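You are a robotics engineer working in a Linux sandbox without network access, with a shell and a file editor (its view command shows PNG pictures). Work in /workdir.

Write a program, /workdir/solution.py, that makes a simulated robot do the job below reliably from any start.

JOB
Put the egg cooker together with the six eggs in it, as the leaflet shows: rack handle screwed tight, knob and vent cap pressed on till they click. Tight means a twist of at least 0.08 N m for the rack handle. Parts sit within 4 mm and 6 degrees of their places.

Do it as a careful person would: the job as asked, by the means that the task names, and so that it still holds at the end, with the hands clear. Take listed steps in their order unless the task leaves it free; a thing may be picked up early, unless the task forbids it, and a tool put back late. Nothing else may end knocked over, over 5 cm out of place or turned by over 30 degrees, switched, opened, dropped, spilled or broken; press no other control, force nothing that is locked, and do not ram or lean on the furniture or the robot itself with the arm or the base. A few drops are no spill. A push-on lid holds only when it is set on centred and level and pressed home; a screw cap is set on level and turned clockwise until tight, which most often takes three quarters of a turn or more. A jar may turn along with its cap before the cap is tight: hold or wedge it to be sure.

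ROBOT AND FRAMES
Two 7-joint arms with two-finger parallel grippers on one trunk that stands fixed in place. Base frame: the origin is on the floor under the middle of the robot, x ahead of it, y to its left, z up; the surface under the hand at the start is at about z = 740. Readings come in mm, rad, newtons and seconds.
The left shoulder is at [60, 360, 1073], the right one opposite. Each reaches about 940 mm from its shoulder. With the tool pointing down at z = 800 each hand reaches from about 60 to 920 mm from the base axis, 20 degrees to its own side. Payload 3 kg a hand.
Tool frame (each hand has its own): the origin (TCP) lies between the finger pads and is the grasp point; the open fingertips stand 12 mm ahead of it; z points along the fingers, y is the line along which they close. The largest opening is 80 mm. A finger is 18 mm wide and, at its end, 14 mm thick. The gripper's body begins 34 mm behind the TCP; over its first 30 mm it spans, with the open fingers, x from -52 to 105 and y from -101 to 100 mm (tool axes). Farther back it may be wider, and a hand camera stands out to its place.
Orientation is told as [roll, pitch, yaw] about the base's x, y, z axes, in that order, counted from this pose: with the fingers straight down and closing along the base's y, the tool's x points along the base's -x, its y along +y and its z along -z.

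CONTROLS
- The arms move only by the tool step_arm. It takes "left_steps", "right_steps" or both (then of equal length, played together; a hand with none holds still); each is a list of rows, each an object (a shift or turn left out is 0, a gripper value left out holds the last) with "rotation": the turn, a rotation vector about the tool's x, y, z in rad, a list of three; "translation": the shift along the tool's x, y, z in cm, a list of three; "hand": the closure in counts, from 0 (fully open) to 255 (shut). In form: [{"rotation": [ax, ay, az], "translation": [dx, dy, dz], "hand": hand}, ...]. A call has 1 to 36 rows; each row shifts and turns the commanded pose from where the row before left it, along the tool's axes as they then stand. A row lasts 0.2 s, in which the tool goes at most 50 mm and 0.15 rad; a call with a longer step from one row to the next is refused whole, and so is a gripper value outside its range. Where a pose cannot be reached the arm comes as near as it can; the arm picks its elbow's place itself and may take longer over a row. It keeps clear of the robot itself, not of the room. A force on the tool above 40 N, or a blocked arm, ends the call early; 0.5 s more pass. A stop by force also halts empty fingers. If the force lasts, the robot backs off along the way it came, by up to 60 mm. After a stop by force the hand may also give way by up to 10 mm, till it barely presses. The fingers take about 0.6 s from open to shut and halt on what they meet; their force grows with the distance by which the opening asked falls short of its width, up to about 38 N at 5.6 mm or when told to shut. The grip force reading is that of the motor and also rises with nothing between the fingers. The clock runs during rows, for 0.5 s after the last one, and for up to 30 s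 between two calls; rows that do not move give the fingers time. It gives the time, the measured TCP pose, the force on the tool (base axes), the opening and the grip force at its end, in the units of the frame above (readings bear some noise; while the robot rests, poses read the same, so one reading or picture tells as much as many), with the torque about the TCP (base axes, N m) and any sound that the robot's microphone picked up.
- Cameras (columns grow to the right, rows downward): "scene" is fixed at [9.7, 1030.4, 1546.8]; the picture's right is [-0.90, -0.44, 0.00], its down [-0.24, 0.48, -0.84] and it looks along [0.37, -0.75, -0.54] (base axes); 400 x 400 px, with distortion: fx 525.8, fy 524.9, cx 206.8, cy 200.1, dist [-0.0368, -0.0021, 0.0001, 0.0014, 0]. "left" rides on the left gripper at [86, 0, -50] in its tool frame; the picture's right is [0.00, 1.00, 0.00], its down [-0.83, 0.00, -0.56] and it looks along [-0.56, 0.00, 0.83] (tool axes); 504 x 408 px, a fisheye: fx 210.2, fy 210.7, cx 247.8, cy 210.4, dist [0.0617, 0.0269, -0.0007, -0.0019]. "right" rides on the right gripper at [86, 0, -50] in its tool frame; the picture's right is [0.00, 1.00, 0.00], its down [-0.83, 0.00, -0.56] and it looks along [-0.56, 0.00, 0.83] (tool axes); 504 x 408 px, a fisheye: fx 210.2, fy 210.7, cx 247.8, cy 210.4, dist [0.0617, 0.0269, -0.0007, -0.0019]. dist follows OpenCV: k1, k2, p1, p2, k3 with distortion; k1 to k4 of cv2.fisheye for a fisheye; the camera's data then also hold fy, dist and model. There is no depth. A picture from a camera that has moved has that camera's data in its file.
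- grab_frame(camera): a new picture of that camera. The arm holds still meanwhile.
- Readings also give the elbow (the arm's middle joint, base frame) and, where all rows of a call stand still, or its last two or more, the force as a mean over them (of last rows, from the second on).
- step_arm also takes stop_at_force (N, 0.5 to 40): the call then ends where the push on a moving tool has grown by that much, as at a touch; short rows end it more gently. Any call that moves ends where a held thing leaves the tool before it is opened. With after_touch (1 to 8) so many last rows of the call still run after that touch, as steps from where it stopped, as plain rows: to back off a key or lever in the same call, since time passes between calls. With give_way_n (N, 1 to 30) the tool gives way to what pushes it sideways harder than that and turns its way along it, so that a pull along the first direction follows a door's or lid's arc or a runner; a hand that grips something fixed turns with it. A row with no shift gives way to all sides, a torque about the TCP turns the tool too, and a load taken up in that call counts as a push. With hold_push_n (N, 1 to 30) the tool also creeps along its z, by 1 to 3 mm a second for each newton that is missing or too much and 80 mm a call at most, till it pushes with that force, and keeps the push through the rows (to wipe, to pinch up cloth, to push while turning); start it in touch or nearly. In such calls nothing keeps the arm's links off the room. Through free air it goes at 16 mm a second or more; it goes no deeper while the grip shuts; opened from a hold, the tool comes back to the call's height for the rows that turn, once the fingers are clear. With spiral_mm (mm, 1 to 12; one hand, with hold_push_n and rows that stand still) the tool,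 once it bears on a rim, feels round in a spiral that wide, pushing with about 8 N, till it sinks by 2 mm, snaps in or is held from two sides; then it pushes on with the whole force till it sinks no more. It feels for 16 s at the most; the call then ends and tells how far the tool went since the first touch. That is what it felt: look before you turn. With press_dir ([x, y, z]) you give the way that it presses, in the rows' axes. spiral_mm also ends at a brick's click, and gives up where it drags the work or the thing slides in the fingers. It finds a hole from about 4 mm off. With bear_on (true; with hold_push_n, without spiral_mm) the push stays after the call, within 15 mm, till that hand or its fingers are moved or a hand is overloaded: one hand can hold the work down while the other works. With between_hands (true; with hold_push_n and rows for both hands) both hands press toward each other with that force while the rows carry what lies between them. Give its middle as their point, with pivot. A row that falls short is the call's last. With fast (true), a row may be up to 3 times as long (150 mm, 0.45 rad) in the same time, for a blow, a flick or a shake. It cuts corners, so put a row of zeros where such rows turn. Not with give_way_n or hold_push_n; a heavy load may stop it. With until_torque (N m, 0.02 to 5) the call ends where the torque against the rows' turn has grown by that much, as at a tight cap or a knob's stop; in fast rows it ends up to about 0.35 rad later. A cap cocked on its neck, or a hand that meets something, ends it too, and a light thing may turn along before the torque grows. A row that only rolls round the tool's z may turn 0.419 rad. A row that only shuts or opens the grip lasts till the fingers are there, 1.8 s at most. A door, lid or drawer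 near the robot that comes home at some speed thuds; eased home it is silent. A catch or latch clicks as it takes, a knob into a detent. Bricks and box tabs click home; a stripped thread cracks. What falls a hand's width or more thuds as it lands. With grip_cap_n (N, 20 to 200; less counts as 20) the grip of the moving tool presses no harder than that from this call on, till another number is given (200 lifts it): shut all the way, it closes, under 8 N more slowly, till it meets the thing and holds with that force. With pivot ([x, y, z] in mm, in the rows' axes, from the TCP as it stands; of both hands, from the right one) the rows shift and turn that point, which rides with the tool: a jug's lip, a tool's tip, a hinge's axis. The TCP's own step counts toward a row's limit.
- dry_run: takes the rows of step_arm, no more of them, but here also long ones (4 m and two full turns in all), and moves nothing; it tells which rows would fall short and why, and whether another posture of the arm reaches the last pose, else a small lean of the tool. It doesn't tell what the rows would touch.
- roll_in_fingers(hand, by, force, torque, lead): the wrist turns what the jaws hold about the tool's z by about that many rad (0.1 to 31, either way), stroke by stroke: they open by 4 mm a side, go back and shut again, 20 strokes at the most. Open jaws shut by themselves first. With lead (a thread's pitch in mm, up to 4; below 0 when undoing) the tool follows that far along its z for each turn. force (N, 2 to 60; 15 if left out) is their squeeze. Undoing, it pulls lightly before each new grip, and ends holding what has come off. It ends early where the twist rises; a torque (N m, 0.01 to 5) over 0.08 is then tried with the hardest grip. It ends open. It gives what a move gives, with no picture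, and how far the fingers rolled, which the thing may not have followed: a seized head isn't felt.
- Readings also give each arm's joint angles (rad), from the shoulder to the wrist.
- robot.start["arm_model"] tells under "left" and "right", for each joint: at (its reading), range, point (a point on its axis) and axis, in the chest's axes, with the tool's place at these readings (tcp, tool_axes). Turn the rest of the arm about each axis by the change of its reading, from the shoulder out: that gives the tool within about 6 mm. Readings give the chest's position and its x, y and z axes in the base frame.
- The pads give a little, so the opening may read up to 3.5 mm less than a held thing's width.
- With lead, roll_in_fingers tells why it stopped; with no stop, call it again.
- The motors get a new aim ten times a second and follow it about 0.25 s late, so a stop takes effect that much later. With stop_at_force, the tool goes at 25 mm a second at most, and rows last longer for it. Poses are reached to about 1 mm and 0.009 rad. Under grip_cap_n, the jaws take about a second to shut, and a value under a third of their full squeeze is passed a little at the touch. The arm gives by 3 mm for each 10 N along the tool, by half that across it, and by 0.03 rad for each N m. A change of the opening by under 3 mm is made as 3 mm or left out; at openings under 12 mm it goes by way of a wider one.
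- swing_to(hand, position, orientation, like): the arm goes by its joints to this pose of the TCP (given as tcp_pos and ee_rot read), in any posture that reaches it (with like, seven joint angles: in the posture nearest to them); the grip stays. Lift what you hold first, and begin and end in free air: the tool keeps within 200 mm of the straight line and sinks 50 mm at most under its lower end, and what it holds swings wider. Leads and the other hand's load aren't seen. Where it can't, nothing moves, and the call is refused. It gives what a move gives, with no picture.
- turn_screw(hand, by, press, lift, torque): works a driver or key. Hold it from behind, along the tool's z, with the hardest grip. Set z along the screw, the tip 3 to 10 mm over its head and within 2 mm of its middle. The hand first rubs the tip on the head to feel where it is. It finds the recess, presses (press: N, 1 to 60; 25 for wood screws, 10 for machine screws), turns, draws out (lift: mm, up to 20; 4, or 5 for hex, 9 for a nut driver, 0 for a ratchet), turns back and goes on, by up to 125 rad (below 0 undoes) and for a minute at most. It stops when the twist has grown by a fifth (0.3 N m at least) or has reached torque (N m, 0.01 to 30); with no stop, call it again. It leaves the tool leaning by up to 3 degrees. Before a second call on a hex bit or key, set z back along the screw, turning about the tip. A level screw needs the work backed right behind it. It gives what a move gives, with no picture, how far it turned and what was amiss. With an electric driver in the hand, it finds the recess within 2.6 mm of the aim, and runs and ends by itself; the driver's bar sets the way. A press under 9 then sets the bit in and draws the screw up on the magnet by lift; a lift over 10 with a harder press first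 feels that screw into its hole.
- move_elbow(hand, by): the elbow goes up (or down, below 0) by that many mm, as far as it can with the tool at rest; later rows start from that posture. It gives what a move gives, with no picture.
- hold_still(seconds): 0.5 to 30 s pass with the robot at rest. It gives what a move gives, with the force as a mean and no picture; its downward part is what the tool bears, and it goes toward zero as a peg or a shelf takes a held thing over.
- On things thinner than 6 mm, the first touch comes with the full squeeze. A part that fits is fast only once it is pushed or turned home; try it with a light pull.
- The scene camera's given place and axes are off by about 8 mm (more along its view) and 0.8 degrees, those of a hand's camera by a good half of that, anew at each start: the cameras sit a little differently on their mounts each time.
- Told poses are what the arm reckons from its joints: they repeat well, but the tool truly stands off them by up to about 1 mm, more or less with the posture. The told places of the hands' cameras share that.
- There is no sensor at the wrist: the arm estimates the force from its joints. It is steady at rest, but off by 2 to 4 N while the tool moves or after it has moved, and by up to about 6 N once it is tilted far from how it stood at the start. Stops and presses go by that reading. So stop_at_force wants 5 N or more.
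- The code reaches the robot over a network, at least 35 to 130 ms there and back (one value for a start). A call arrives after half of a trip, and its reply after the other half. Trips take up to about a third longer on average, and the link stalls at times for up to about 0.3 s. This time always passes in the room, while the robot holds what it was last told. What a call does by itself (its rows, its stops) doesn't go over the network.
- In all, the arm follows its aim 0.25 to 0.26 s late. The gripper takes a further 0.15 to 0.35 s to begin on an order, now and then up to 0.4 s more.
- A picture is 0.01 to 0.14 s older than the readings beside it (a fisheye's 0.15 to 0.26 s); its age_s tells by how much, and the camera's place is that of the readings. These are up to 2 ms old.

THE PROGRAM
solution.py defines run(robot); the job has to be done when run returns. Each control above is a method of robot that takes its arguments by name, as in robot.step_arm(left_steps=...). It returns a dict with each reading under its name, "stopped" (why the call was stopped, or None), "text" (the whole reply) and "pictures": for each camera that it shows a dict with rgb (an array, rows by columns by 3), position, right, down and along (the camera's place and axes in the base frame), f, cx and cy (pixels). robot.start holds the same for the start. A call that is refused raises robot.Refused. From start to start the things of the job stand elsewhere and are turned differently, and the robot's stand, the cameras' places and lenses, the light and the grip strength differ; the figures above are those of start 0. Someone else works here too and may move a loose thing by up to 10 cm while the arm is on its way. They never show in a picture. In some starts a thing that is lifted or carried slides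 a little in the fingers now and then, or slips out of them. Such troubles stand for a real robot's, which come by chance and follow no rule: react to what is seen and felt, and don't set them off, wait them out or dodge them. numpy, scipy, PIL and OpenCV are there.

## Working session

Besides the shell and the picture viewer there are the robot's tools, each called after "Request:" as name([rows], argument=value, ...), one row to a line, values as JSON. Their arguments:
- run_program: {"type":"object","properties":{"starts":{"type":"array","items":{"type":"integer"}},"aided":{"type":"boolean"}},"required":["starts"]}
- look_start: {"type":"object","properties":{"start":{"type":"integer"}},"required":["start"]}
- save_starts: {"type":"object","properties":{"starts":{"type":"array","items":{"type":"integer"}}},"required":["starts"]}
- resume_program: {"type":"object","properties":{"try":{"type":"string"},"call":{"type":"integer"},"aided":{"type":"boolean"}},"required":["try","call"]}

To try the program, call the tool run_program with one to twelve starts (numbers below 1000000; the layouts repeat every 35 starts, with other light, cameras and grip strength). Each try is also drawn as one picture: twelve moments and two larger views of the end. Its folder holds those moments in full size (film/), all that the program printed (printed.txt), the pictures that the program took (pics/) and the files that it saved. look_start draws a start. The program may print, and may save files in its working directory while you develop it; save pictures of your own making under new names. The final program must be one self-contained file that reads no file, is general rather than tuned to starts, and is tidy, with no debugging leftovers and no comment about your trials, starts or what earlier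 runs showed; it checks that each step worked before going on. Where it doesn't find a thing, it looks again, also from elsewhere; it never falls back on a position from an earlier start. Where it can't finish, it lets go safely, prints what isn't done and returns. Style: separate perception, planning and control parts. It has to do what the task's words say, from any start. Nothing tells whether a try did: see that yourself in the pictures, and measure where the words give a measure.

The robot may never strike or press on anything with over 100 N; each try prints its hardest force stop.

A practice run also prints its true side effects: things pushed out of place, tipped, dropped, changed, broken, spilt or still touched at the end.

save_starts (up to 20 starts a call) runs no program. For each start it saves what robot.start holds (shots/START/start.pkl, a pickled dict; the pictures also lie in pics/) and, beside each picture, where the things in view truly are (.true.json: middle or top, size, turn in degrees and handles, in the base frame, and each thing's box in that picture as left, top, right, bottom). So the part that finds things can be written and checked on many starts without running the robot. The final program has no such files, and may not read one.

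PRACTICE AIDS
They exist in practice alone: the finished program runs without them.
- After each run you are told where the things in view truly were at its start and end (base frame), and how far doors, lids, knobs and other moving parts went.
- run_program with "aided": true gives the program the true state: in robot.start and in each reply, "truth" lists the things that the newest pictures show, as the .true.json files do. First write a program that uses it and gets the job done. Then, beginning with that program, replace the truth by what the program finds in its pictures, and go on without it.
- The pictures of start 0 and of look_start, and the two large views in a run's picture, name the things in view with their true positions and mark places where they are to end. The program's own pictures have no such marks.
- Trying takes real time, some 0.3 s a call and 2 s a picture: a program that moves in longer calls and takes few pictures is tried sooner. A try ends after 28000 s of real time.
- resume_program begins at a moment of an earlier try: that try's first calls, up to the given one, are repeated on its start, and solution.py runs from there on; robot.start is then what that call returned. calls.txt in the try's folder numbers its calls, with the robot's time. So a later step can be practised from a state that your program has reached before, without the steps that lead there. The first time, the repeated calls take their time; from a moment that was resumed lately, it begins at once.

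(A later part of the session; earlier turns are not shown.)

View /workdir/v/a.png

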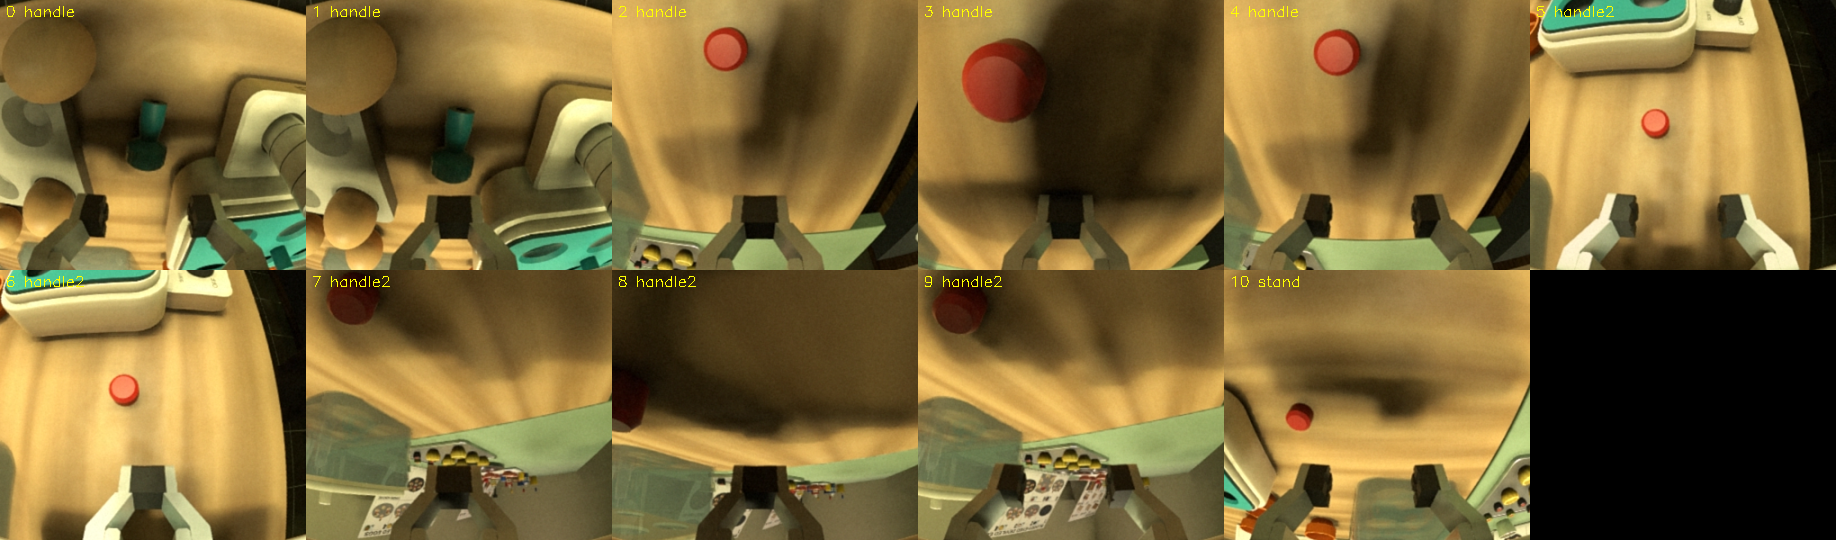

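```bash
cd /workdir; ls; ls src dev runs; wc -l src/*.py dev/*.py; cat src/a_head.py src/b_geom.py
```

```text
dev
pics
runs
shots
solution.py
src
start0
v
dev:
cam.py
dbg.py
dims.pkl
dims.py
e0.py
e1.py
mk.sh
mont.py
sh.py
shapes_dev.py
t.py
tab.py
xlib.py

runs:
003_start0
004_start0
005_start0
006_start0
007_start0
008_start0

src:
a_head.py
b_geom.py
c_parts.py
d_see.py
e_kin.py
g_ctl.py
   16 src/a_head.py
  256 src/b_geom.py
   69 src/c_parts.py
  133 src/d_see.py
   81 src/e_kin.py
   98 src/g_ctl.py
   43 dev/cam.py
   26 dev/dbg.py
   69 dev/dims.py
   17 dev/e0.py
    8 dev/e1.py
   17 dev/mont.py
   13 dev/sh.py
   42 dev/shapes_dev.py
   11 dev/t.py
   14 dev/tab.py
   45 dev/xlib.py
  958 total
"""Assembles the egg cooker as its leaflet shows.

Order of work: beaker and timer knob, rack, rack handle, six eggs, upper tier,
four poaching cups, lid, vent cap.  Lengths are in mm, angles in rad.

The file has five parts: geometry (poses and shapes), perception (finding parts
in the hand cameras' pictures), planning (reach and clearance), control (moving
one arm) and the job itself.
"""
import math

import cv2
import numpy as np
from scipy import ndimage
from scipy.spatial.transform import Rotation


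# =============================================================================
# Geometry
# =============================================================================

UP = np.array([0.0, 0.0, 1.0])


def unit(v):
    v = np.asarray(v, float)
    return v / (np.linalg.norm(v, axis=-1, keepdims=True) + 1e-12)


def turn(vector):
    """Rotation matrix of a rotation vector."""
    return cv2.Rodrigues(np.asarray(vector, float))[0]


def turn_vector(matrix):
    return Rotation.from_matrix(matrix).as_rotvec()


def about_z(angle):
    return turn(UP * angle)


def swing_between(a, b):
    """The smallest rotation that takes direction a to direction b."""
    normal = np.cross(a, b)
    size = np.linalg.norm(normal)
    if size < 1e-9:
        normal = np.cross(a, [1.0, 0.0, 0.0] if abs(a[0]) < 0.9 else [0.0, 1.0, 0.0])
    return turn(unit(normal) * math.atan2(size, np.dot(a, b)))


def wrap(angle, period=2 * math.pi):
    return (angle + period / 2) % period - period / 2


class Pose:
    """A place and a rotation; a @ b chains two poses."""

    def __init__(self, p=(0.0, 0.0, 0.0), R=None):
        self.p = np.array(p, float)
        self.R = np.eye(3) if R is None else np.array(R, float)

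    @staticmethod
    def flat(x, y, z, yaw=0.0):
        return Pose([x, y, z], about_z(yaw))

    def __matmul__(self, other):
        return Pose(self.p + self.R @ other.p, self.R @ other.R)

    def inverse(self):
        return Pose(-self.R.T @ self.p, self.R.T)

    def to_world(self, points):
        return np.asarray(points, float) @ self.R.T + self.p

    def to_local(self, points):
        return (np.asarray(points, float) - self.p) @ self.R

    def shifted(self, offset):
        return Pose(self.p + offset, self.R)

    def raised(self, height):
        return self.shifted(UP * height)

    def turned(self, matrix, pivot):
        return Pose(pivot + matrix @ (self.p - pivot), matrix @ self.R)

    @property
    def axis(self):
        return self.R[:, 2]

    @property
    def tilt(self):
        return math.acos(np.clip(self.R[2, 2], -1, 1))

    @property
    def yaw(self):
        return math.atan2(self.R[1, 0] - self.R[0, 1], self.R[0, 0] + self.R[1, 1])


# Colour cues, as weights on the logarithms of red, green and blue.  An edge's
# cue says in which way its inner side differs from its outer side.
ANY = np.zeros(3)
BRIGHT = np.array([1.0, 1.0, 1.0]) / 3
TEAL = np.array([-1.0, 0.7, 0.3])
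RED = np.array([1.0, -1.0, 0.0])
PALE = np.array([-1.0, 0.0, 1.0])


class Loop:
    """A level edge with the form of a rounded rectangle or a circle."""

    def __init__(self, half, corner, z, cue, at=(0.0, 0.0), keep=None, spacing=4.0):
        hx, hy = (half, half) if np.isscalar(half) else half
        points, normals = [], []
        arc_count = max(4, round(corner * math.pi / 2 / spacing))
        for quarter, (sx, sy) in enumerate(((1, 1), (-1, 1), (-1, -1), (1, -1))):
            angles = (quarter + (np.arange(arc_count) + 0.5) / arc_count) * math.pi / 2
            out = np.stack([np.cos(angles), np.sin(angles)], 1)
            centre = np.array([sx * (hx - corner), sy * (hy - corner)])
            points.append(centre + corner * out)
            normals.append(out)
            following = centre * ((-1, 1) if quarter % 2 == 0 else (1, -1))
            count = round(np.linalg.norm(following - centre) / spacing)
            side = np.array([-math.sin(quarter * math.pi / 2), math.cos(quarter * math.pi / 2)])
            shares = (np.arange(count)[:, None] + 0.5) / max(count, 1)
            points.append(centre + shares * (following - centre) + corner * side)
            normals.append(np.tile(side, (count, 1)))
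        points, normals = np.concatenate(points) + at, np.concatenate(normals)
        if keep:
            normals, points = normals[keep(points)], points[keep(points)]
        self.points = np.column_stack([points, np.full(len(points), z)])
        self.normals = np.column_stack([normals, np.zeros(len(points))])
        self.z, self.cue = z, cue


def circle(radius, z, cue, at=(0.0, 0.0)):
    return Loop(radius, radius, z, cue, at, spacing=3.0)


class Prism:
    """An upright solid on a rounded rectangle."""

    def __init__(self, half, corner, z0, z1, at=(0.0, 0.0)):
        self.half, self.corner, self.at = np.broadcast_to(half, 2), corner, np.array(at)
        self.z0, self.z1 = z0, z1

    def distance(self, points):
        q = np.abs(points[..., :2] - self.at) - self.half + self.corner
        side = (np.hypot(np.maximum(q[..., 0], 0), np.maximum(q[..., 1], 0))
                + np.minimum(q.max(-1), 0) - self.corner)
        end = np.maximum(self.z0 - points[..., 2], points[..., 2] - self.z1)
        return np.hypot(np.maximum(side, 0), np.maximum(end, 0)) + np.minimum(np.maximum(side, end), 0)

    def surface(self, spacing):
        """Points that cover the solid's skin."""
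        levels = np.linspace(self.z0, self.z1, math.ceil((self.z1 - self.z0) / spacing) + 1)
        grids = [np.linspace(-h, h, math.ceil(2 * h / spacing) + 1) for h in self.half]
        x, y = (g.ravel() for g in np.meshgrid(*grids))
        rim = (np.abs(x) == self.half[0]) | (np.abs(y) == self.half[1])
        flat = np.column_stack([x, y])
        core = np.clip(flat, self.corner - self.half, self.half - self.corner)
        reach = np.linalg.norm(flat - core, axis=1, keepdims=True)
        flat = core + unit(flat - core) * np.minimum(reach, self.corner) + self.at
        layers = [flat if z in (self.z0, self.z1) else flat[rim] for z in levels]
        return np.concatenate([np.column_stack([f, np.full(len(f), z)]) for f, z in zip(layers, levels)])


class Lathe:
    """A solid of revolution, from (radius, height) pairs that go upward."""

    def __init__(self, profile, cue=None, at=(0.0, 0.0)):
        self.profile = np.array([(0, profile[0][1]), *profile, (0, profile[-1][1])], float)
        self.cue, self.at = cue, np.array([*at, 0.0])
        self.steps = np.diff(self.profile, axis=0)
        self.faces = unit(self.steps[:, ::-1] * (1, -1))
        self.z0, self.z1 = self.profile[0, 1], self.profile[-1, 1]

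    def radius_at(self, z):
        return np.interp(z, self.profile[1:-1, 1], self.profile[1:-1, 0], left=0, right=0)

    def distance(self, points):
        r = np.hypot(points[..., 0] - self.at[0], points[..., 1] - self.at[1])
        z = points[..., 2]
        nearest = np.full(r.shape, np.inf)
        for (r0, z0), (dr, dz) in zip(self.profile, self.steps):
            share = np.clip(((r - r0) * dr + (z - z0) * dz) / (dr * dr + dz * dz), 0, 1)
            nearest = np.minimum(nearest, (r - r0 - share * dr) ** 2 + (z - z0 - share * dz) ** 2)
        return np.sqrt(nearest) * np.where(r < self.radius_at(z), -1, 1)

    def _along_profile(self, spacing):
        """Points on the profile and the profile's normals there."""
        counts = np.maximum(1, np.round(np.linalg.norm(self.steps, axis=1) / spacing)).astype(int)
        index = np.repeat(np.arange(len(counts)), counts)
        shares = np.concatenate([(np.arange(n) + 0.5) / n for n in counts])
        return self.profile[index] + shares[:, None] * self.steps[index], self.faces[index]

    def surface(self, spacing):
        rings = np.concatenate([self._along_profile(spacing)[0], self.profile])
        return self.at + np.concatenate([circle(max(r, 0.1), z, ANY).points[::2] for r, z in rings])

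    def outline(self, eye):
        """Points of the outline as seen from eye, with their outward normals."""
        eye = eye - self.at
        reach, bearing = math.hypot(eye[0], eye[1]) + 1e-6, math.atan2(eye[1], eye[0])
        rz, normal = self._along_profile(2.5)
        cosine = (rz[:, 0] - normal[:, 1] * (eye[2] - rz[:, 1]) / np.maximum(normal[:, 0], 1e-6)) / reach
        seen = np.abs(cosine) < 0.98
        angles = bearing + np.concatenate([np.arccos(cosine[seen]), -np.arccos(cosine[seen])])
        rz, normal = np.tile(rz[seen], (2, 1)), np.tile(normal[seen], (2, 1))

        def revolve(pairs, angles):
            return np.column_stack([pairs[:, 0] * np.cos(angles), pairs[:, 0] * np.sin(angles), pairs[:, 1]])

        points, normals = [revolve(rz, angles)], [revolve(normal, angles)]
        for (r, z), below, above in zip(self.profile[1:-1], self.faces[:-1], self.faces[1:]):
            if below[0] * above[1] - below[1] * above[0] <= 0:
                continue
            angles = bearing + np.linspace(0, 2 * math.pi, max(12, round(2.5 * r)), endpoint=False)
            facing = [n[0] * (reach * np.cos(angles - bearing) - r) + n[1] * (eye[2] - z) for n in (below, above)]
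            edge = facing[0] * facing[1] < 0
            blend = np.abs(facing[1][edge, None]) * below + np.abs(facing[0][edge, None]) * above
            points.append(revolve(np.tile((r, z), (edge.sum(), 1)), angles[edge]))
            normals.append(revolve(unit(blend), angles[edge]))
        return np.concatenate(points) + self.at, np.concatenate(normals)


class Shape:
    """A part's solids and visible edges; the origin is the middle of its foot."""

    def __init__(self, name, solids, loops=(), symmetry=0):
        self.name, self.solids, self.loops = name, solids, loops
        self.symmetry = symmetry  # smallest turn that leaves it alike; 0 for a round part
        self.skin = np.concatenate([s.surface(6.0) for s in solids])
        self.height = max(s.z1 for s in solids)
        self.middle = UP * self.height / 2
        self.radius = np.hypot(self.skin[:, 0], self.skin[:, 1]).max()
        self.reach = np.linalg.norm(self.skin - self.middle, axis=1).max()

    def distance(self, points):
        return np.min([s.distance(points) for s in self.solids], axis=0)

    def edges(self, eye):
        """Edge points, their tangents, outward normals and cues, as seen from eye."""
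        parts = [(l.points, np.cross(UP, l.normals), l.normals, l.cue) for l in self.loops if eye[2] > l.z]
        for solid in self.solids:
            if isinstance(solid, Lathe) and solid.cue is not None:
                points, normals = solid.outline(eye)
                parts.append((points, unit(np.cross(normals, eye - points)), normals, solid.cue))
        if not parts:
            return (np.zeros((0, 3)),) * 4
        cues = np.concatenate([np.tile(part[3], (len(part[0]), 1)) for part in parts])
        return (*(np.concatenate([part[i] for part in parts]) for i in range(3)), cues)


class Part:
    """A shape at a pose in the base frame."""

    def __init__(self, shape, pose):
        self.shape, self.pose = shape, pose

    @property
    def middle(self):
        return self.pose.to_world(self.shape.middle)

    def distance(self, points):
        """Distance of points from the part; only a lower bound for far points."""
        result = np.linalg.norm(points - self.middle, axis=-1) - self.shape.reach
        near = result < 30
        if near.any():
            result[near] = self.shape.distance(self.pose.to_local(points[near]))
        return result
```

```bash
cd /workdir; cat src/c_parts.py src/d_see.py
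```

```text
# -----------------------------------------------------------------------------
# The cooker's parts and the hand.  A part's y axis runs along its long side;
# the base's control panel lies on its -x side.
# -----------------------------------------------------------------------------

TABLE = 740.0
WELL, SHAFT = (-114.4, -40.2), (-111.3, 38.0)
EGG_HOLES = [(x, y) for y in (0, -60, 60) for x in (35, -35)]
CUP_HOLES = [(x, y) for x in (33, -33) for y in (-50, 50)]


def lip(z0, z1):
    """The low wall round the top of the base and of the tier."""
    return ([Prism((2, 82), 1, z0, z1, (x, 0)) for x in (-69, 69)]
            + [Prism((55, 2), 1, z0, z1, (0, y)) for y in (-96, 96)]
            + [Prism(3, 3, z0, z1, (x, y)) for x in (-63, 63) for y in (-90, 90)])


def egg_profile():
    angles = np.linspace(0.15, math.pi - 0.15, 15)
    return list(zip(21.3 * np.sin(angles) * (1 + 0.05 * np.cos(angles)), 28 - 28.3 * np.cos(angles)))


BASE = Shape(
    "base",
    [Prism((77, 104), 31, 0, 40.5), Prism((40, 74.5), 12.5, 0, 28, (-102.3, 0)), *lip(40, 56),
     Prism((5, 75), 1, 40, 47.5, (-72, 0)), Lathe([(2.8, 28), (2.8, 39)], -BRIGHT, SHAFT)],
    [Loop((67, 94), 20, 56, -BRIGHT), Loop((67, 94), 20, 40.7, BRIGHT),
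     Loop((77, 104), 31, 47.6, BRIGHT + PALE / 2, keep=lambda p: p[:, 0] > -60),
     Loop((40, 74.5), 12.5, 28, BRIGHT + PALE / 2, (-102.3, 0), keep=lambda p: p[:, 0] < -84),
     circle(16.5, 28, -BRIGHT, WELL)],
    symmetry=2 * math.pi)
RACK = Shape(
    "rack",
    [Prism((65, 92), 18, 0, 15), Lathe([(7.8, 19), (7.8, 41)], -BRIGHT), Lathe([(3, 41), (3, 51)], -TEAL)],
    [Loop((65, 92), 18, 19, TEAL + BRIGHT), *(circle(18.6, 19, -BRIGHT, at) for at in EGG_HOLES),
     *(circle(16, 15, -TEAL, at) for at in EGG_HOLES)],
    symmetry=math.pi)
TIER = Shape(
    "upper tier",
    [Prism((75, 102), 28, 0, 88), *lip(88, 96), Lathe([(7.8, 88), (7.8, 118)], -BRIGHT)],
    [Loop((66.6, 93.7), 20, 96, -BRIGHT), Loop((75, 102), 28, 88, BRIGHT),
     *(circle(24.9, 88, -BRIGHT, at) for at in CUP_HOLES)],
    symmetry=math.pi)
LID = Shape(
    "lid",
    [Prism((75, 102), 28, 0, 20), Prism((69, 96), 22, 20, 34), Prism((61.5, 88.7), 14.5, 34, 46),
     Lathe([(15.8, 46.4), (12.8, 50), (11.8, 50.5), (11.8, 70.3), (5.8, 70.3), (5.8, 77)], -BRIGHT)],
    [Loop((61.5, 88.7), 14.5, 46.4, BRIGHT)],
    symmetry=math.pi)
CUP = Shape("poaching cup", [Lathe([(22, 0), (22, 13), (28, 13), (28, 32)], RED)], [circle(25.7, 32, -BRIGHT)])
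KNOB = Shape("timer knob", [Lathe([(14.5, 0), (13, 18)], -BRIGHT)])
CAP = Shape("vent cap", [Lathe([(11.7, 0), (11.7, 11.9), (9.8, 14)], RED)])
BEAKER = Shape("water beaker", [Lathe([(12.6, 0), (17, 66)], ANY)],
               [circle(14.6, 66, -BRIGHT), circle(17.2, 66, BRIGHT)])
EGG = Shape("egg", [Lathe(egg_profile(), ANY)])
HANDLE = Shape("rack handle", [Lathe([(8.1, 0), (6.2, 30.8), (13.7, 30.8), (13.7, 42), (11.6, 44)], TEAL)])

# The hand in the tool's axes.
PALM = Prism((19, 101), 6, -60, -34)
HAND_BODY = [PALM, Prism((26, 102), 8, -106, -60), Prism((17, 18), 1, -80, -42, (-37, 0)),
             Prism((16, 18), 1, -82, -47, (89, 0)), Prism((26, 8), 1, -96, -68, (50, 0))]


def finger_solids(opening):
    sections = (((9, 7), 7, -8, 12), ((9.5, 7), 12, -19, -8), ((10.5, 10), 16, -34, -19))
    return [Prism(half, 1, z0, z1, (0, side * (opening / 2 + out)))
            for side in (-1, 1) for half, out, z0, z1 in sections]

# =============================================================================
# Perception
# =============================================================================

class Mount:
    """How a hand's camera truly sits, as a correction in the hand's axes."""

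    def __init__(self):
        self.offset = np.zeros(3)
        self.tilt = np.zeros(3)


class View:
    """One picture of a hand's fisheye camera, with the hand's pose and opening."""

    def __init__(self, picture, hand, opening, mount):
        self.hand, self.opening, self.mount = hand, opening, mount
        self.image = cv2.GaussianBlur(picture["rgb"].astype(np.float32), (0, 0), 0.7)
        u, _, vt = np.linalg.svd(np.array([picture["right"], picture["down"], picture["along"]], float).T)
        self.told = Pose(picture["position"], u @ vt)
        self.focal = np.array([picture["f"], picture.get("fy", picture["f"])])
        self.centre = np.array([picture["cx"], picture["cy"]])
        self.lens = np.array(picture["dist"], float)
        self.nudge = np.zeros(6)  # what this posture adds to the mount's error
        self.clear = self._clear_pixels()

    @property
    def camera(self):
        tilt = turn(self.hand.R @ self.mount.tilt + self.nudge[3:])
        return Pose(self.told.p + self.hand.R @ self.mount.offset + self.nudge[:3], tilt @ self.told.R)

    def project(self, points):
        q = self.camera.to_local(points)
        r = np.hypot(q[..., 0], q[..., 1]) + 1e-9
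        angle = np.minimum(np.arctan2(r, q[..., 2]), 1.5)
        a2, k = angle * angle, self.lens
        bent = angle * (1 + a2 * (k[0] + a2 * (k[1] + a2 * (k[2] + a2 * k[3]))))
        return q[..., :2] * (bent / r)[..., None] * self.focal + self.centre

    def _clear_pixels(self):
        """Pixels inside the lens's circle that the hand itself doesn't cover."""
        rows, columns = np.indices(self.image.shape[:2])
        clear = (np.hypot(columns - self.centre[0], rows - self.centre[1]) < 1.18 * self.focal[0]).astype(np.uint8)
        for solid in finger_solids(self.opening) + [PALM]:
            pixels = self.project(self.hand.to_world(solid.surface(8.0)))
            if solid is PALM:
                clear[int(pixels[:, 1].min()):] = 0
            else:
                cv2.fillConvexPoly(clear, cv2.convexHull(np.round(pixels).astype(np.int32)), 0)
        return cv2.erode(clear, np.ones((7, 7), np.uint8), borderValue=0).astype(np.float32)

    def sample(self, pixels, image=None):
        image = self.image if image is None else image
        flat = np.asarray(pixels, np.float32).reshape(-1, 2)
        padded = np.zeros((-(-max(len(flat), 1) // 1024) * 1024, 2), np.float32)
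        padded[:len(flat)] = flat
        values = cv2.remap(image, padded.reshape(-1, 1024, 2), None, cv2.INTER_LINEAR)
        return values.reshape(len(padded), -1)[:len(flat)].reshape(np.shape(pixels)[:-1] + image.shape[2:])

    def sees(self, points, parts=()):
        """Which points are in the picture and hidden neither by the hand nor by the parts."""
        seen = self.sample(self.project(points), self.clear) > 0.99
        eye = self.camera.p
        for part in parts:
            rays = unit(eye - points)
            along = np.einsum("ij,ij->i", part.middle - points, rays)
            miss = np.linalg.norm(points + np.maximum(along, 0)[:, None] * rays - part.middle, axis=1)
            index = np.flatnonzero(seen & (miss < part.shape.reach))
            gone = np.maximum(2.0, along[index] - part.shape.reach)
            end = np.minimum(along[index] + part.shape.reach, np.linalg.norm(eye - points[index], axis=1))
            while len(index):
                gap = part.shape.distance(part.pose.to_local(points[index] + gone[:, None] * rays[index]))
                seen[index[gap < -0.6]] = False
                gone = gone + np.maximum(gap, 2.0)
                going = (gap >= -0.6) & (gone < end)
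                index, gone, end = index[going], gone[going], end[going]
        return seen


class EdgeMatch:
    """A part's edges in one view, each paired with the picture's nearest fitting edge."""

    def __init__(self, view, part, others, span):
        self.view, self.part = view, part
        pose = part.pose
        local, tangents, normals, cues = part.shape.edges(pose.to_local(view.camera.p))
        self.index = np.flatnonzero(view.sees(pose.to_world(local), [part, *others])) if len(local) else []
        self.local, self.count = local[self.index], len(self.index)
        if not self.count:
            return
        points = pose.to_world(self.local)
        pixels = view.project(points)
        slopes = np.stack([view.project(points + 0.1 * e) - pixels for e in np.eye(3)], -1) / 0.1
        along = np.einsum("nij,nj->ni", slopes, tangents[self.index] @ pose.R.T)
        outward = np.einsum("nij,nj->ni", slopes, normals[self.index] @ pose.R.T)
        self.across = unit(along)[:, ::-1] * (1, -1)
        self.across *= np.where(np.sum(self.across * outward, 1) < 0, -1, 1)[:, None]
        self.slope = np.einsum("ni,nij->nj", self.across, slopes)
        offset, self.strength = self._search(pixels, unit(along), cues[self.index], span)
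        self.found = pixels + offset[:, None] * self.across
        # Points closer together than the picture can resolve count for less.
        self.share = np.clip(np.linalg.norm(along, axis=1) * 3.5 / 4, 0.15, 1)

    def _search(self, pixels, along, cues, span):
        offsets = np.arange(-math.ceil(2 * span) - 3, math.ceil(2 * span) + 4) / 2
        line = pixels[:, None] + offsets[:, None] * self.across[:, None]
        colours = sum(self.view.sample(line + k * along[:, None]) for k in (-1.0, 0.0, 1.0)) / 3
        inner, outer = colours[:, :-4], colours[:, 4:]
        step = np.linalg.norm(inner - outer, axis=2)
        ratio = np.log((inner + 12) / (outer + 12))
        cued = np.where(cues.any(1)[:, None], np.einsum("nsc,nc->ns", ratio, cues), np.linalg.norm(ratio, axis=2))
        peak = (step[:, 1:-1] >= step[:, :-2]) & (step[:, 1:-1] >= step[:, 2:])
        strength = np.where(peak, np.clip(cued[:, 1:-1], 0, None), 0)
        best = np.argmax(np.sqrt(strength) * np.exp(-0.5 * (offsets[3:-3] / span) ** 2), axis=1)
        rows = np.arange(len(best))
        before, at, after = (step[rows, best + k] for k in range(3))
        fine = np.clip(0.25 * (before - after) / np.minimum(before - 2 * at + after, -1e-6), -0.25, 0.25)
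        strength = strength[rows, best]
        strength[self.view.sample(line[rows, best + 3], self.view.clear) < 0.99] = 0
        return offsets[3:-3][best] + fine, strength

    def misses(self):
        """How far each found edge lies from the part's edge, in pixels."""
        return np.sum((self.found - self.view.project(self.part.pose.to_world(self.local))) * self.across, 1)

    def weights(self, tolerance):
        trust = np.clip((self.strength - 0.03) / 0.12, 0, 1)
        return self.share * trust / (1 + (self.misses() / tolerance) ** 2) ** 2

    def motion_slopes(self, pivot):
        """Change of the edges' pixel places with a shift of the part and a turn about pivot."""
        return np.hstack([self.slope, np.cross(self.part.pose.to_world(self.local) - pivot, self.slope)])
```

```bash
cd /workdir; cat src/e_kin.py src/g_ctl.py dev/mk.sh dev/dbg.py dev/e0.py dev/e1.py
```

```text
# =============================================================================
# Planning
# =============================================================================

FINGERS_DOWN = np.diag([-1.0, 1.0, -1.0])


def hand_turn(yaw, pitch=0.0):
    """Tool axes for fingers that point down, lean by pitch about their closing line, and are turned by yaw."""
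    return about_z(yaw) @ turn([0, pitch, 0]) @ FINGERS_DOWN


class Kinematics:
    """One arm's joints, from the model that the robot tells."""

    def __init__(self, side, start):
        model = start["arm_model"][side]
        chest = Pose(start["chest position"], np.array(start["chest axes"]).T)
        self.sign = 1 if side == "left" else -1
        self.zero = np.array(model["at"])
        self.low, self.high = np.array(model["range"]).T
        self.points = chest.to_world(model["point"])
        self.axes = unit(np.array(model["axis"]) @ chest.R.T)
        self.tool = chest @ Pose(model["tcp"], np.array(model["tool_axes"]).T)
        self.shoulder = self.points[0]

    def forward(self, joints):
        """The tool's pose and each joint's point and axis."""
        chain, points, axes = Pose(), [], []
        for point, axis, angle in zip(self.points, self.axes, joints - self.zero):
            points.append(chain.to_world(point))
            axes.append(chain.R @ axis)
            rotation = turn(axis * angle)
            chain = chain @ Pose(point - rotation @ point, rotation)
        return chain @ self.tool, np.array(points), np.array(axes)

    def bearing(self, point):
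        return math.atan2(point[1] - self.shoulder[1], point[0] - self.shoulder[0])

    def split(self, pose):
        """The tool's lean as a rotation vector, and its yaw as the wrist has to count it."""
        lean = swing_between(-UP, pose.axis)
        yaw = Pose(R=lean.T @ pose.R @ FINGERS_DOWN).yaw
        middle = self.bearing(pose.p) - self.sign * math.pi / 4
        return turn_vector(lean), middle + wrap(yaw - middle)

    def between(self, start, end, shares):
        """Poses on the straight way from start to end, turning as the wrist's range allows."""
        (lean0, yaw0), (lean1, yaw1) = self.split(start), self.split(end)
        return [Pose(start.p + s * (end.p - start.p),
                     turn(lean0 + s * (lean1 - lean0)) @ hand_turn(yaw0 + s * (yaw1 - yaw0))) for s in shares]

    def solve(self, pose, seed=None):
        """Joint angles with the elbow up that reach the pose well inside their ranges, or None."""
        if np.linalg.norm(pose.p - 207 * pose.axis - self.shoulder) > 800:
            return None
        if seed is None:
            bearing = self.bearing(pose.p - 207 * pose.axis)
            seed = [-self.sign * bearing, 0.3, 0, 2.0, 0, 0.85, self.sign * (self.split(pose)[1] - bearing)]
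        joints = np.array(seed, float)
        for _ in range(30):
            tool, points, axes = self.forward(joints)
            error = np.concatenate([(pose.p - tool.p) / 300, cv2.Rodrigues(pose.R @ tool.R.T)[0].ravel(),
                                    [-0.3 * joints[2]]])
            if np.linalg.norm(error[:6]) < 2e-3 and abs(joints[2]) < 0.05:
                inside = np.minimum(joints - self.low, self.high - joints)
                return joints if inside.min() > 0.1 and inside[6] > 0.25 and joints[3] > 0.68 else None
            slopes = np.vstack([np.cross(axes, tool.p - points).T / 300, axes.T, 0.3 * np.eye(7)[2]])
            step = np.linalg.solve(slopes.T @ slopes + 1e-3 * np.eye(7), slopes.T @ error)
            joints += step * min(1, 0.5 / np.abs(step).max())
        return None

    def balls(self, joints):
        """Centres and radii of balls that enclose the wrist and the forearm."""
        tool, points, axes = self.forward(joints)
        elbow, wrist = points[3], points[4]
        centres = [tool.p - 150 * tool.axis, tool.p - 207 * tool.axis, tool.p - 250 * tool.axis,
                   wrist - 45 * axes[5], wrist + 45 * axes[5]]
        centres += [wrist + s * (elbow - wrist) for s in (0.2, 0.4, 0.6, 0.8, 1.0)]
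        return np.array(centres), np.array([58, 58, 55, 68, 68, 85, 80, 80, 80, 85])

# =============================================================================
# Control
# =============================================================================

class Trouble(Exception):
    """A step went otherwise than planned; the job looks again and tries anew."""


class Arm:
    """Moves one arm and keeps its newest readings."""

    FULL_OPENING = 80.2

    def __init__(self, robot, side):
        self.robot, self.side = robot, side
        self.kinematics = Kinematics(side, robot.start)
        self.mount = Mount()
        self.reply = robot.start
        self.heard = ""

    # -- readings

    def _reading(self, name):
        return self.reply[f"{self.side}_{name}"]

    @property
    def pose(self):
        return Pose(self._reading("tcp_pos"),
                    Rotation.from_euler("xyz", self._reading("ee_rot")).as_matrix() @ FINGERS_DOWN)

    @property
    def opening(self):
        return self._reading("width")

    @property
    def force(self):
        return np.array(self._reading("ft_force"))

    @property
    def joints(self):
        return np.array(self._reading("joint angles"))

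    # -- commands

    def call(self, control, **arguments):
        self.reply = getattr(self.robot, control)(**arguments)
        return self.reply

    def play(self, rows, **options):
        """Runs rows of step_arm; tells why they were stopped, or None."""
        for first in range(0, len(rows), 36):
            stopped = self.call("step_arm", **{f"{self.side}_steps": rows[first:first + 36]}, **options)["stopped"]
            if stopped:
                return stopped
        return None

    def rows_through(self, poses, stride):
        """Rows that lead through the poses, with at most stride mm in each."""
        rows, here = [], self.pose
        for goal in poses:
            (lean0, yaw0), (lean1, yaw1) = self.kinematics.split(here), self.kinematics.split(goal)
            angle = math.hypot(np.linalg.norm(lean1 - lean0), yaw1 - yaw0)
            count = max(1, math.ceil(np.linalg.norm(goal.p - here.p) / stride), math.ceil(angle / 0.135))
            for pose in self.kinematics.between(here, goal, np.arange(1, count + 1) / count):
                step = here.inverse() @ pose
                rows.append({"translation": (step.p / 10).tolist(), "rotation": turn_vector(step.R).tolist()})
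                here = pose
        return rows

    def miss(self, pose):
        """How far the tool is from the pose: in mm, and in rad."""
        step = self.pose.inverse() @ pose
        return np.linalg.norm(step.p), np.linalg.norm(turn_vector(step.R))

    def counts(self, opening):
        return int(np.clip(round(255 * (1 - opening / self.FULL_OPENING)), 0, 255))

    def move(self, *poses, stride=45, opening=None, **options):
        """Goes through the poses and comes to rest; tells why it was stopped, or None."""
        rows = self.rows_through(poses, stride)
        if opening is not None:
            rows[0]["hand"] = self.counts(opening)
        return self.play(rows + [{}], **options)

    def settle(self, pose, within=0.6, angle=0.005):
        """Corrects what the last move has left of the way to the pose."""
        for _ in range(3):
            distance, rotation = self.miss(pose)
            if distance < within and rotation < angle or self.move(pose, stride=10):
                return

    def set_opening(self, opening, **options):
        self.play([{"hand": self.counts(opening)}], **options)

    def look(self):
        picture = self.robot.grab_frame(camera=self.side)["pictures"][self.side]
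        return View(picture, self.pose, self.opening, self.mount)
#!/bin/bash
# mk.sh extra files -> solution.py
cd /workdir; cat src/[a-g]_*.py "$@" > solution.py; python3 -c "import ast;ast.parse(open('solution.py').read())"

import pickle as _pk, time as _tm
class Spy:
    """Logs each call and keeps each picture."""
    def __init__(s,robot):
        s._r=robot; s.start=robot.start; s.Refused=robot.Refused; s.f=open('log.txt','w'); s.n=0; s.shots=[]; s.last=dict(robot.start); s.tag=''
    def log(s,*a): print(*a,file=s.f,flush=True)
    def __getattr__(s,name):
        def f(**k):
            s.n+=1
            try: r=getattr(s._r,name)(**k)
            except Exception as e:
                s.log('#%d'%s.n,name,'EXC',e); raise
            if name=='grab_frame':
                c=k['camera']; p=dict(r['pictures'][c]); p.update(cam=c,tag=s.tag,call=s.n,truth=r.get('truth'),t=s.last['time_s'])
                if c!='scene': p.update(tcp=s.last[c+'_tcp_pos'],ee=s.last[c+'_ee_rot'],width=s.last[c+'_width'],joints=s.last[c+'_joint angles'])
                s.shots.append(p); s.log('#%d'%s.n,'shot',len(s.shots)-1,c,s.tag)
            elif name=='dry_run': s.log('#%d'%s.n,'dry',r['text'])
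            else:
                s.last=r; h=k.get('hand') or ('left' if 'left_steps' in k else 'right' if 'right_steps' in k else getattr(s,'h','left')); s.h=h
                o={a:b for a,b in k.items() if not a.endswith('_steps') and a!='hand'}
                ex=[(a,b) for a,b in r.items() if a not in ('text','truth','pictures','stopped','time_s','arm_model') and not a.startswith(('left_','right_','chest')) and 'joints allow' not in a and not a.startswith('stopped in')]
                s.log('#%d'%s.n,name[:4],h[0],len(k.get(h+'_steps',[])),o or '','t%.1f'%r['time_s'],r[h+'_tcp_pos'],[round(float(np.degrees(a)),1) for a in r[h+'_ee_rot']],'F',r[h+'_ft_force'],'w',r[h+'_width'],'g',r[h+'_gripper_force'],(r['stopped'] or '').replace('; the commanded pose now lies on the row\'s line, as far along as the tool got','').replace('the force on the tool changed by as much as was asked','touch'),ex or '')
            return r
        return f
    def save(s): _pk.dump(s.shots,open('shots.pkl','wb'))
def run(robot):
    robot=Spy(robot)
    try: go(robot)
    finally: robot.save()
def H(x,y,z,yaw=0,pitch=0): return Pose([x,y,740+z],hand_turn(np.radians(yaw),np.radians(pitch)))
def over(a,p,safe=160,opening=None):
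    q=a.pose; z=max(740+safe,q.p[2])
    a.move(Pose([*q.p[:2],z],q.R),Pose([*p.p[:2],z],p.R),p.raised(50),opening=opening); a.settle(p.raised(50))
def pick(robot,a,p,opening,cap,tag,w=0,safe=160):
    robot.tag=tag; robot.log('== pick',tag)
    over(a,p,safe,opening); a.look(); a.move(p,stride=5,stop_at_force=8); a.set_opening(w,grip_cap_n=cap); a.move(p.raised(40),stride=20); a.look()
def put(robot,a,p,opening,safe=160,release=True):
    robot.log('== put')
    over(a,p,safe); a.look(); a.move(p.raised(12),stride=5,stop_at_force=8); a.move(p.raised(-6),stride=1.5,stop_at_force=5); a.look()
    if release: let(a,opening)
def let(a,opening):
    a.set_opening(opening); a.move(a.pose.raised(50),stride=15); a.look()
def go(robot):
    L,R=Arm(robot,'left'),Arm(robot,'right')
    pick(robot,R,H(393.7,-185.5,18,0.5),44,200,'handle')
    put(robot,R,H(420,170,18,90),44)
    pick(robot,R,H(420,171,17.5,90,48),44,200,'handle2')
    put(robot,R,H(420,170,38,60,-30),44)
    R.move(R.pose.raised(40))
    robot.tag='stand'; R.move(H(420,170,90,0)); R.look()
```

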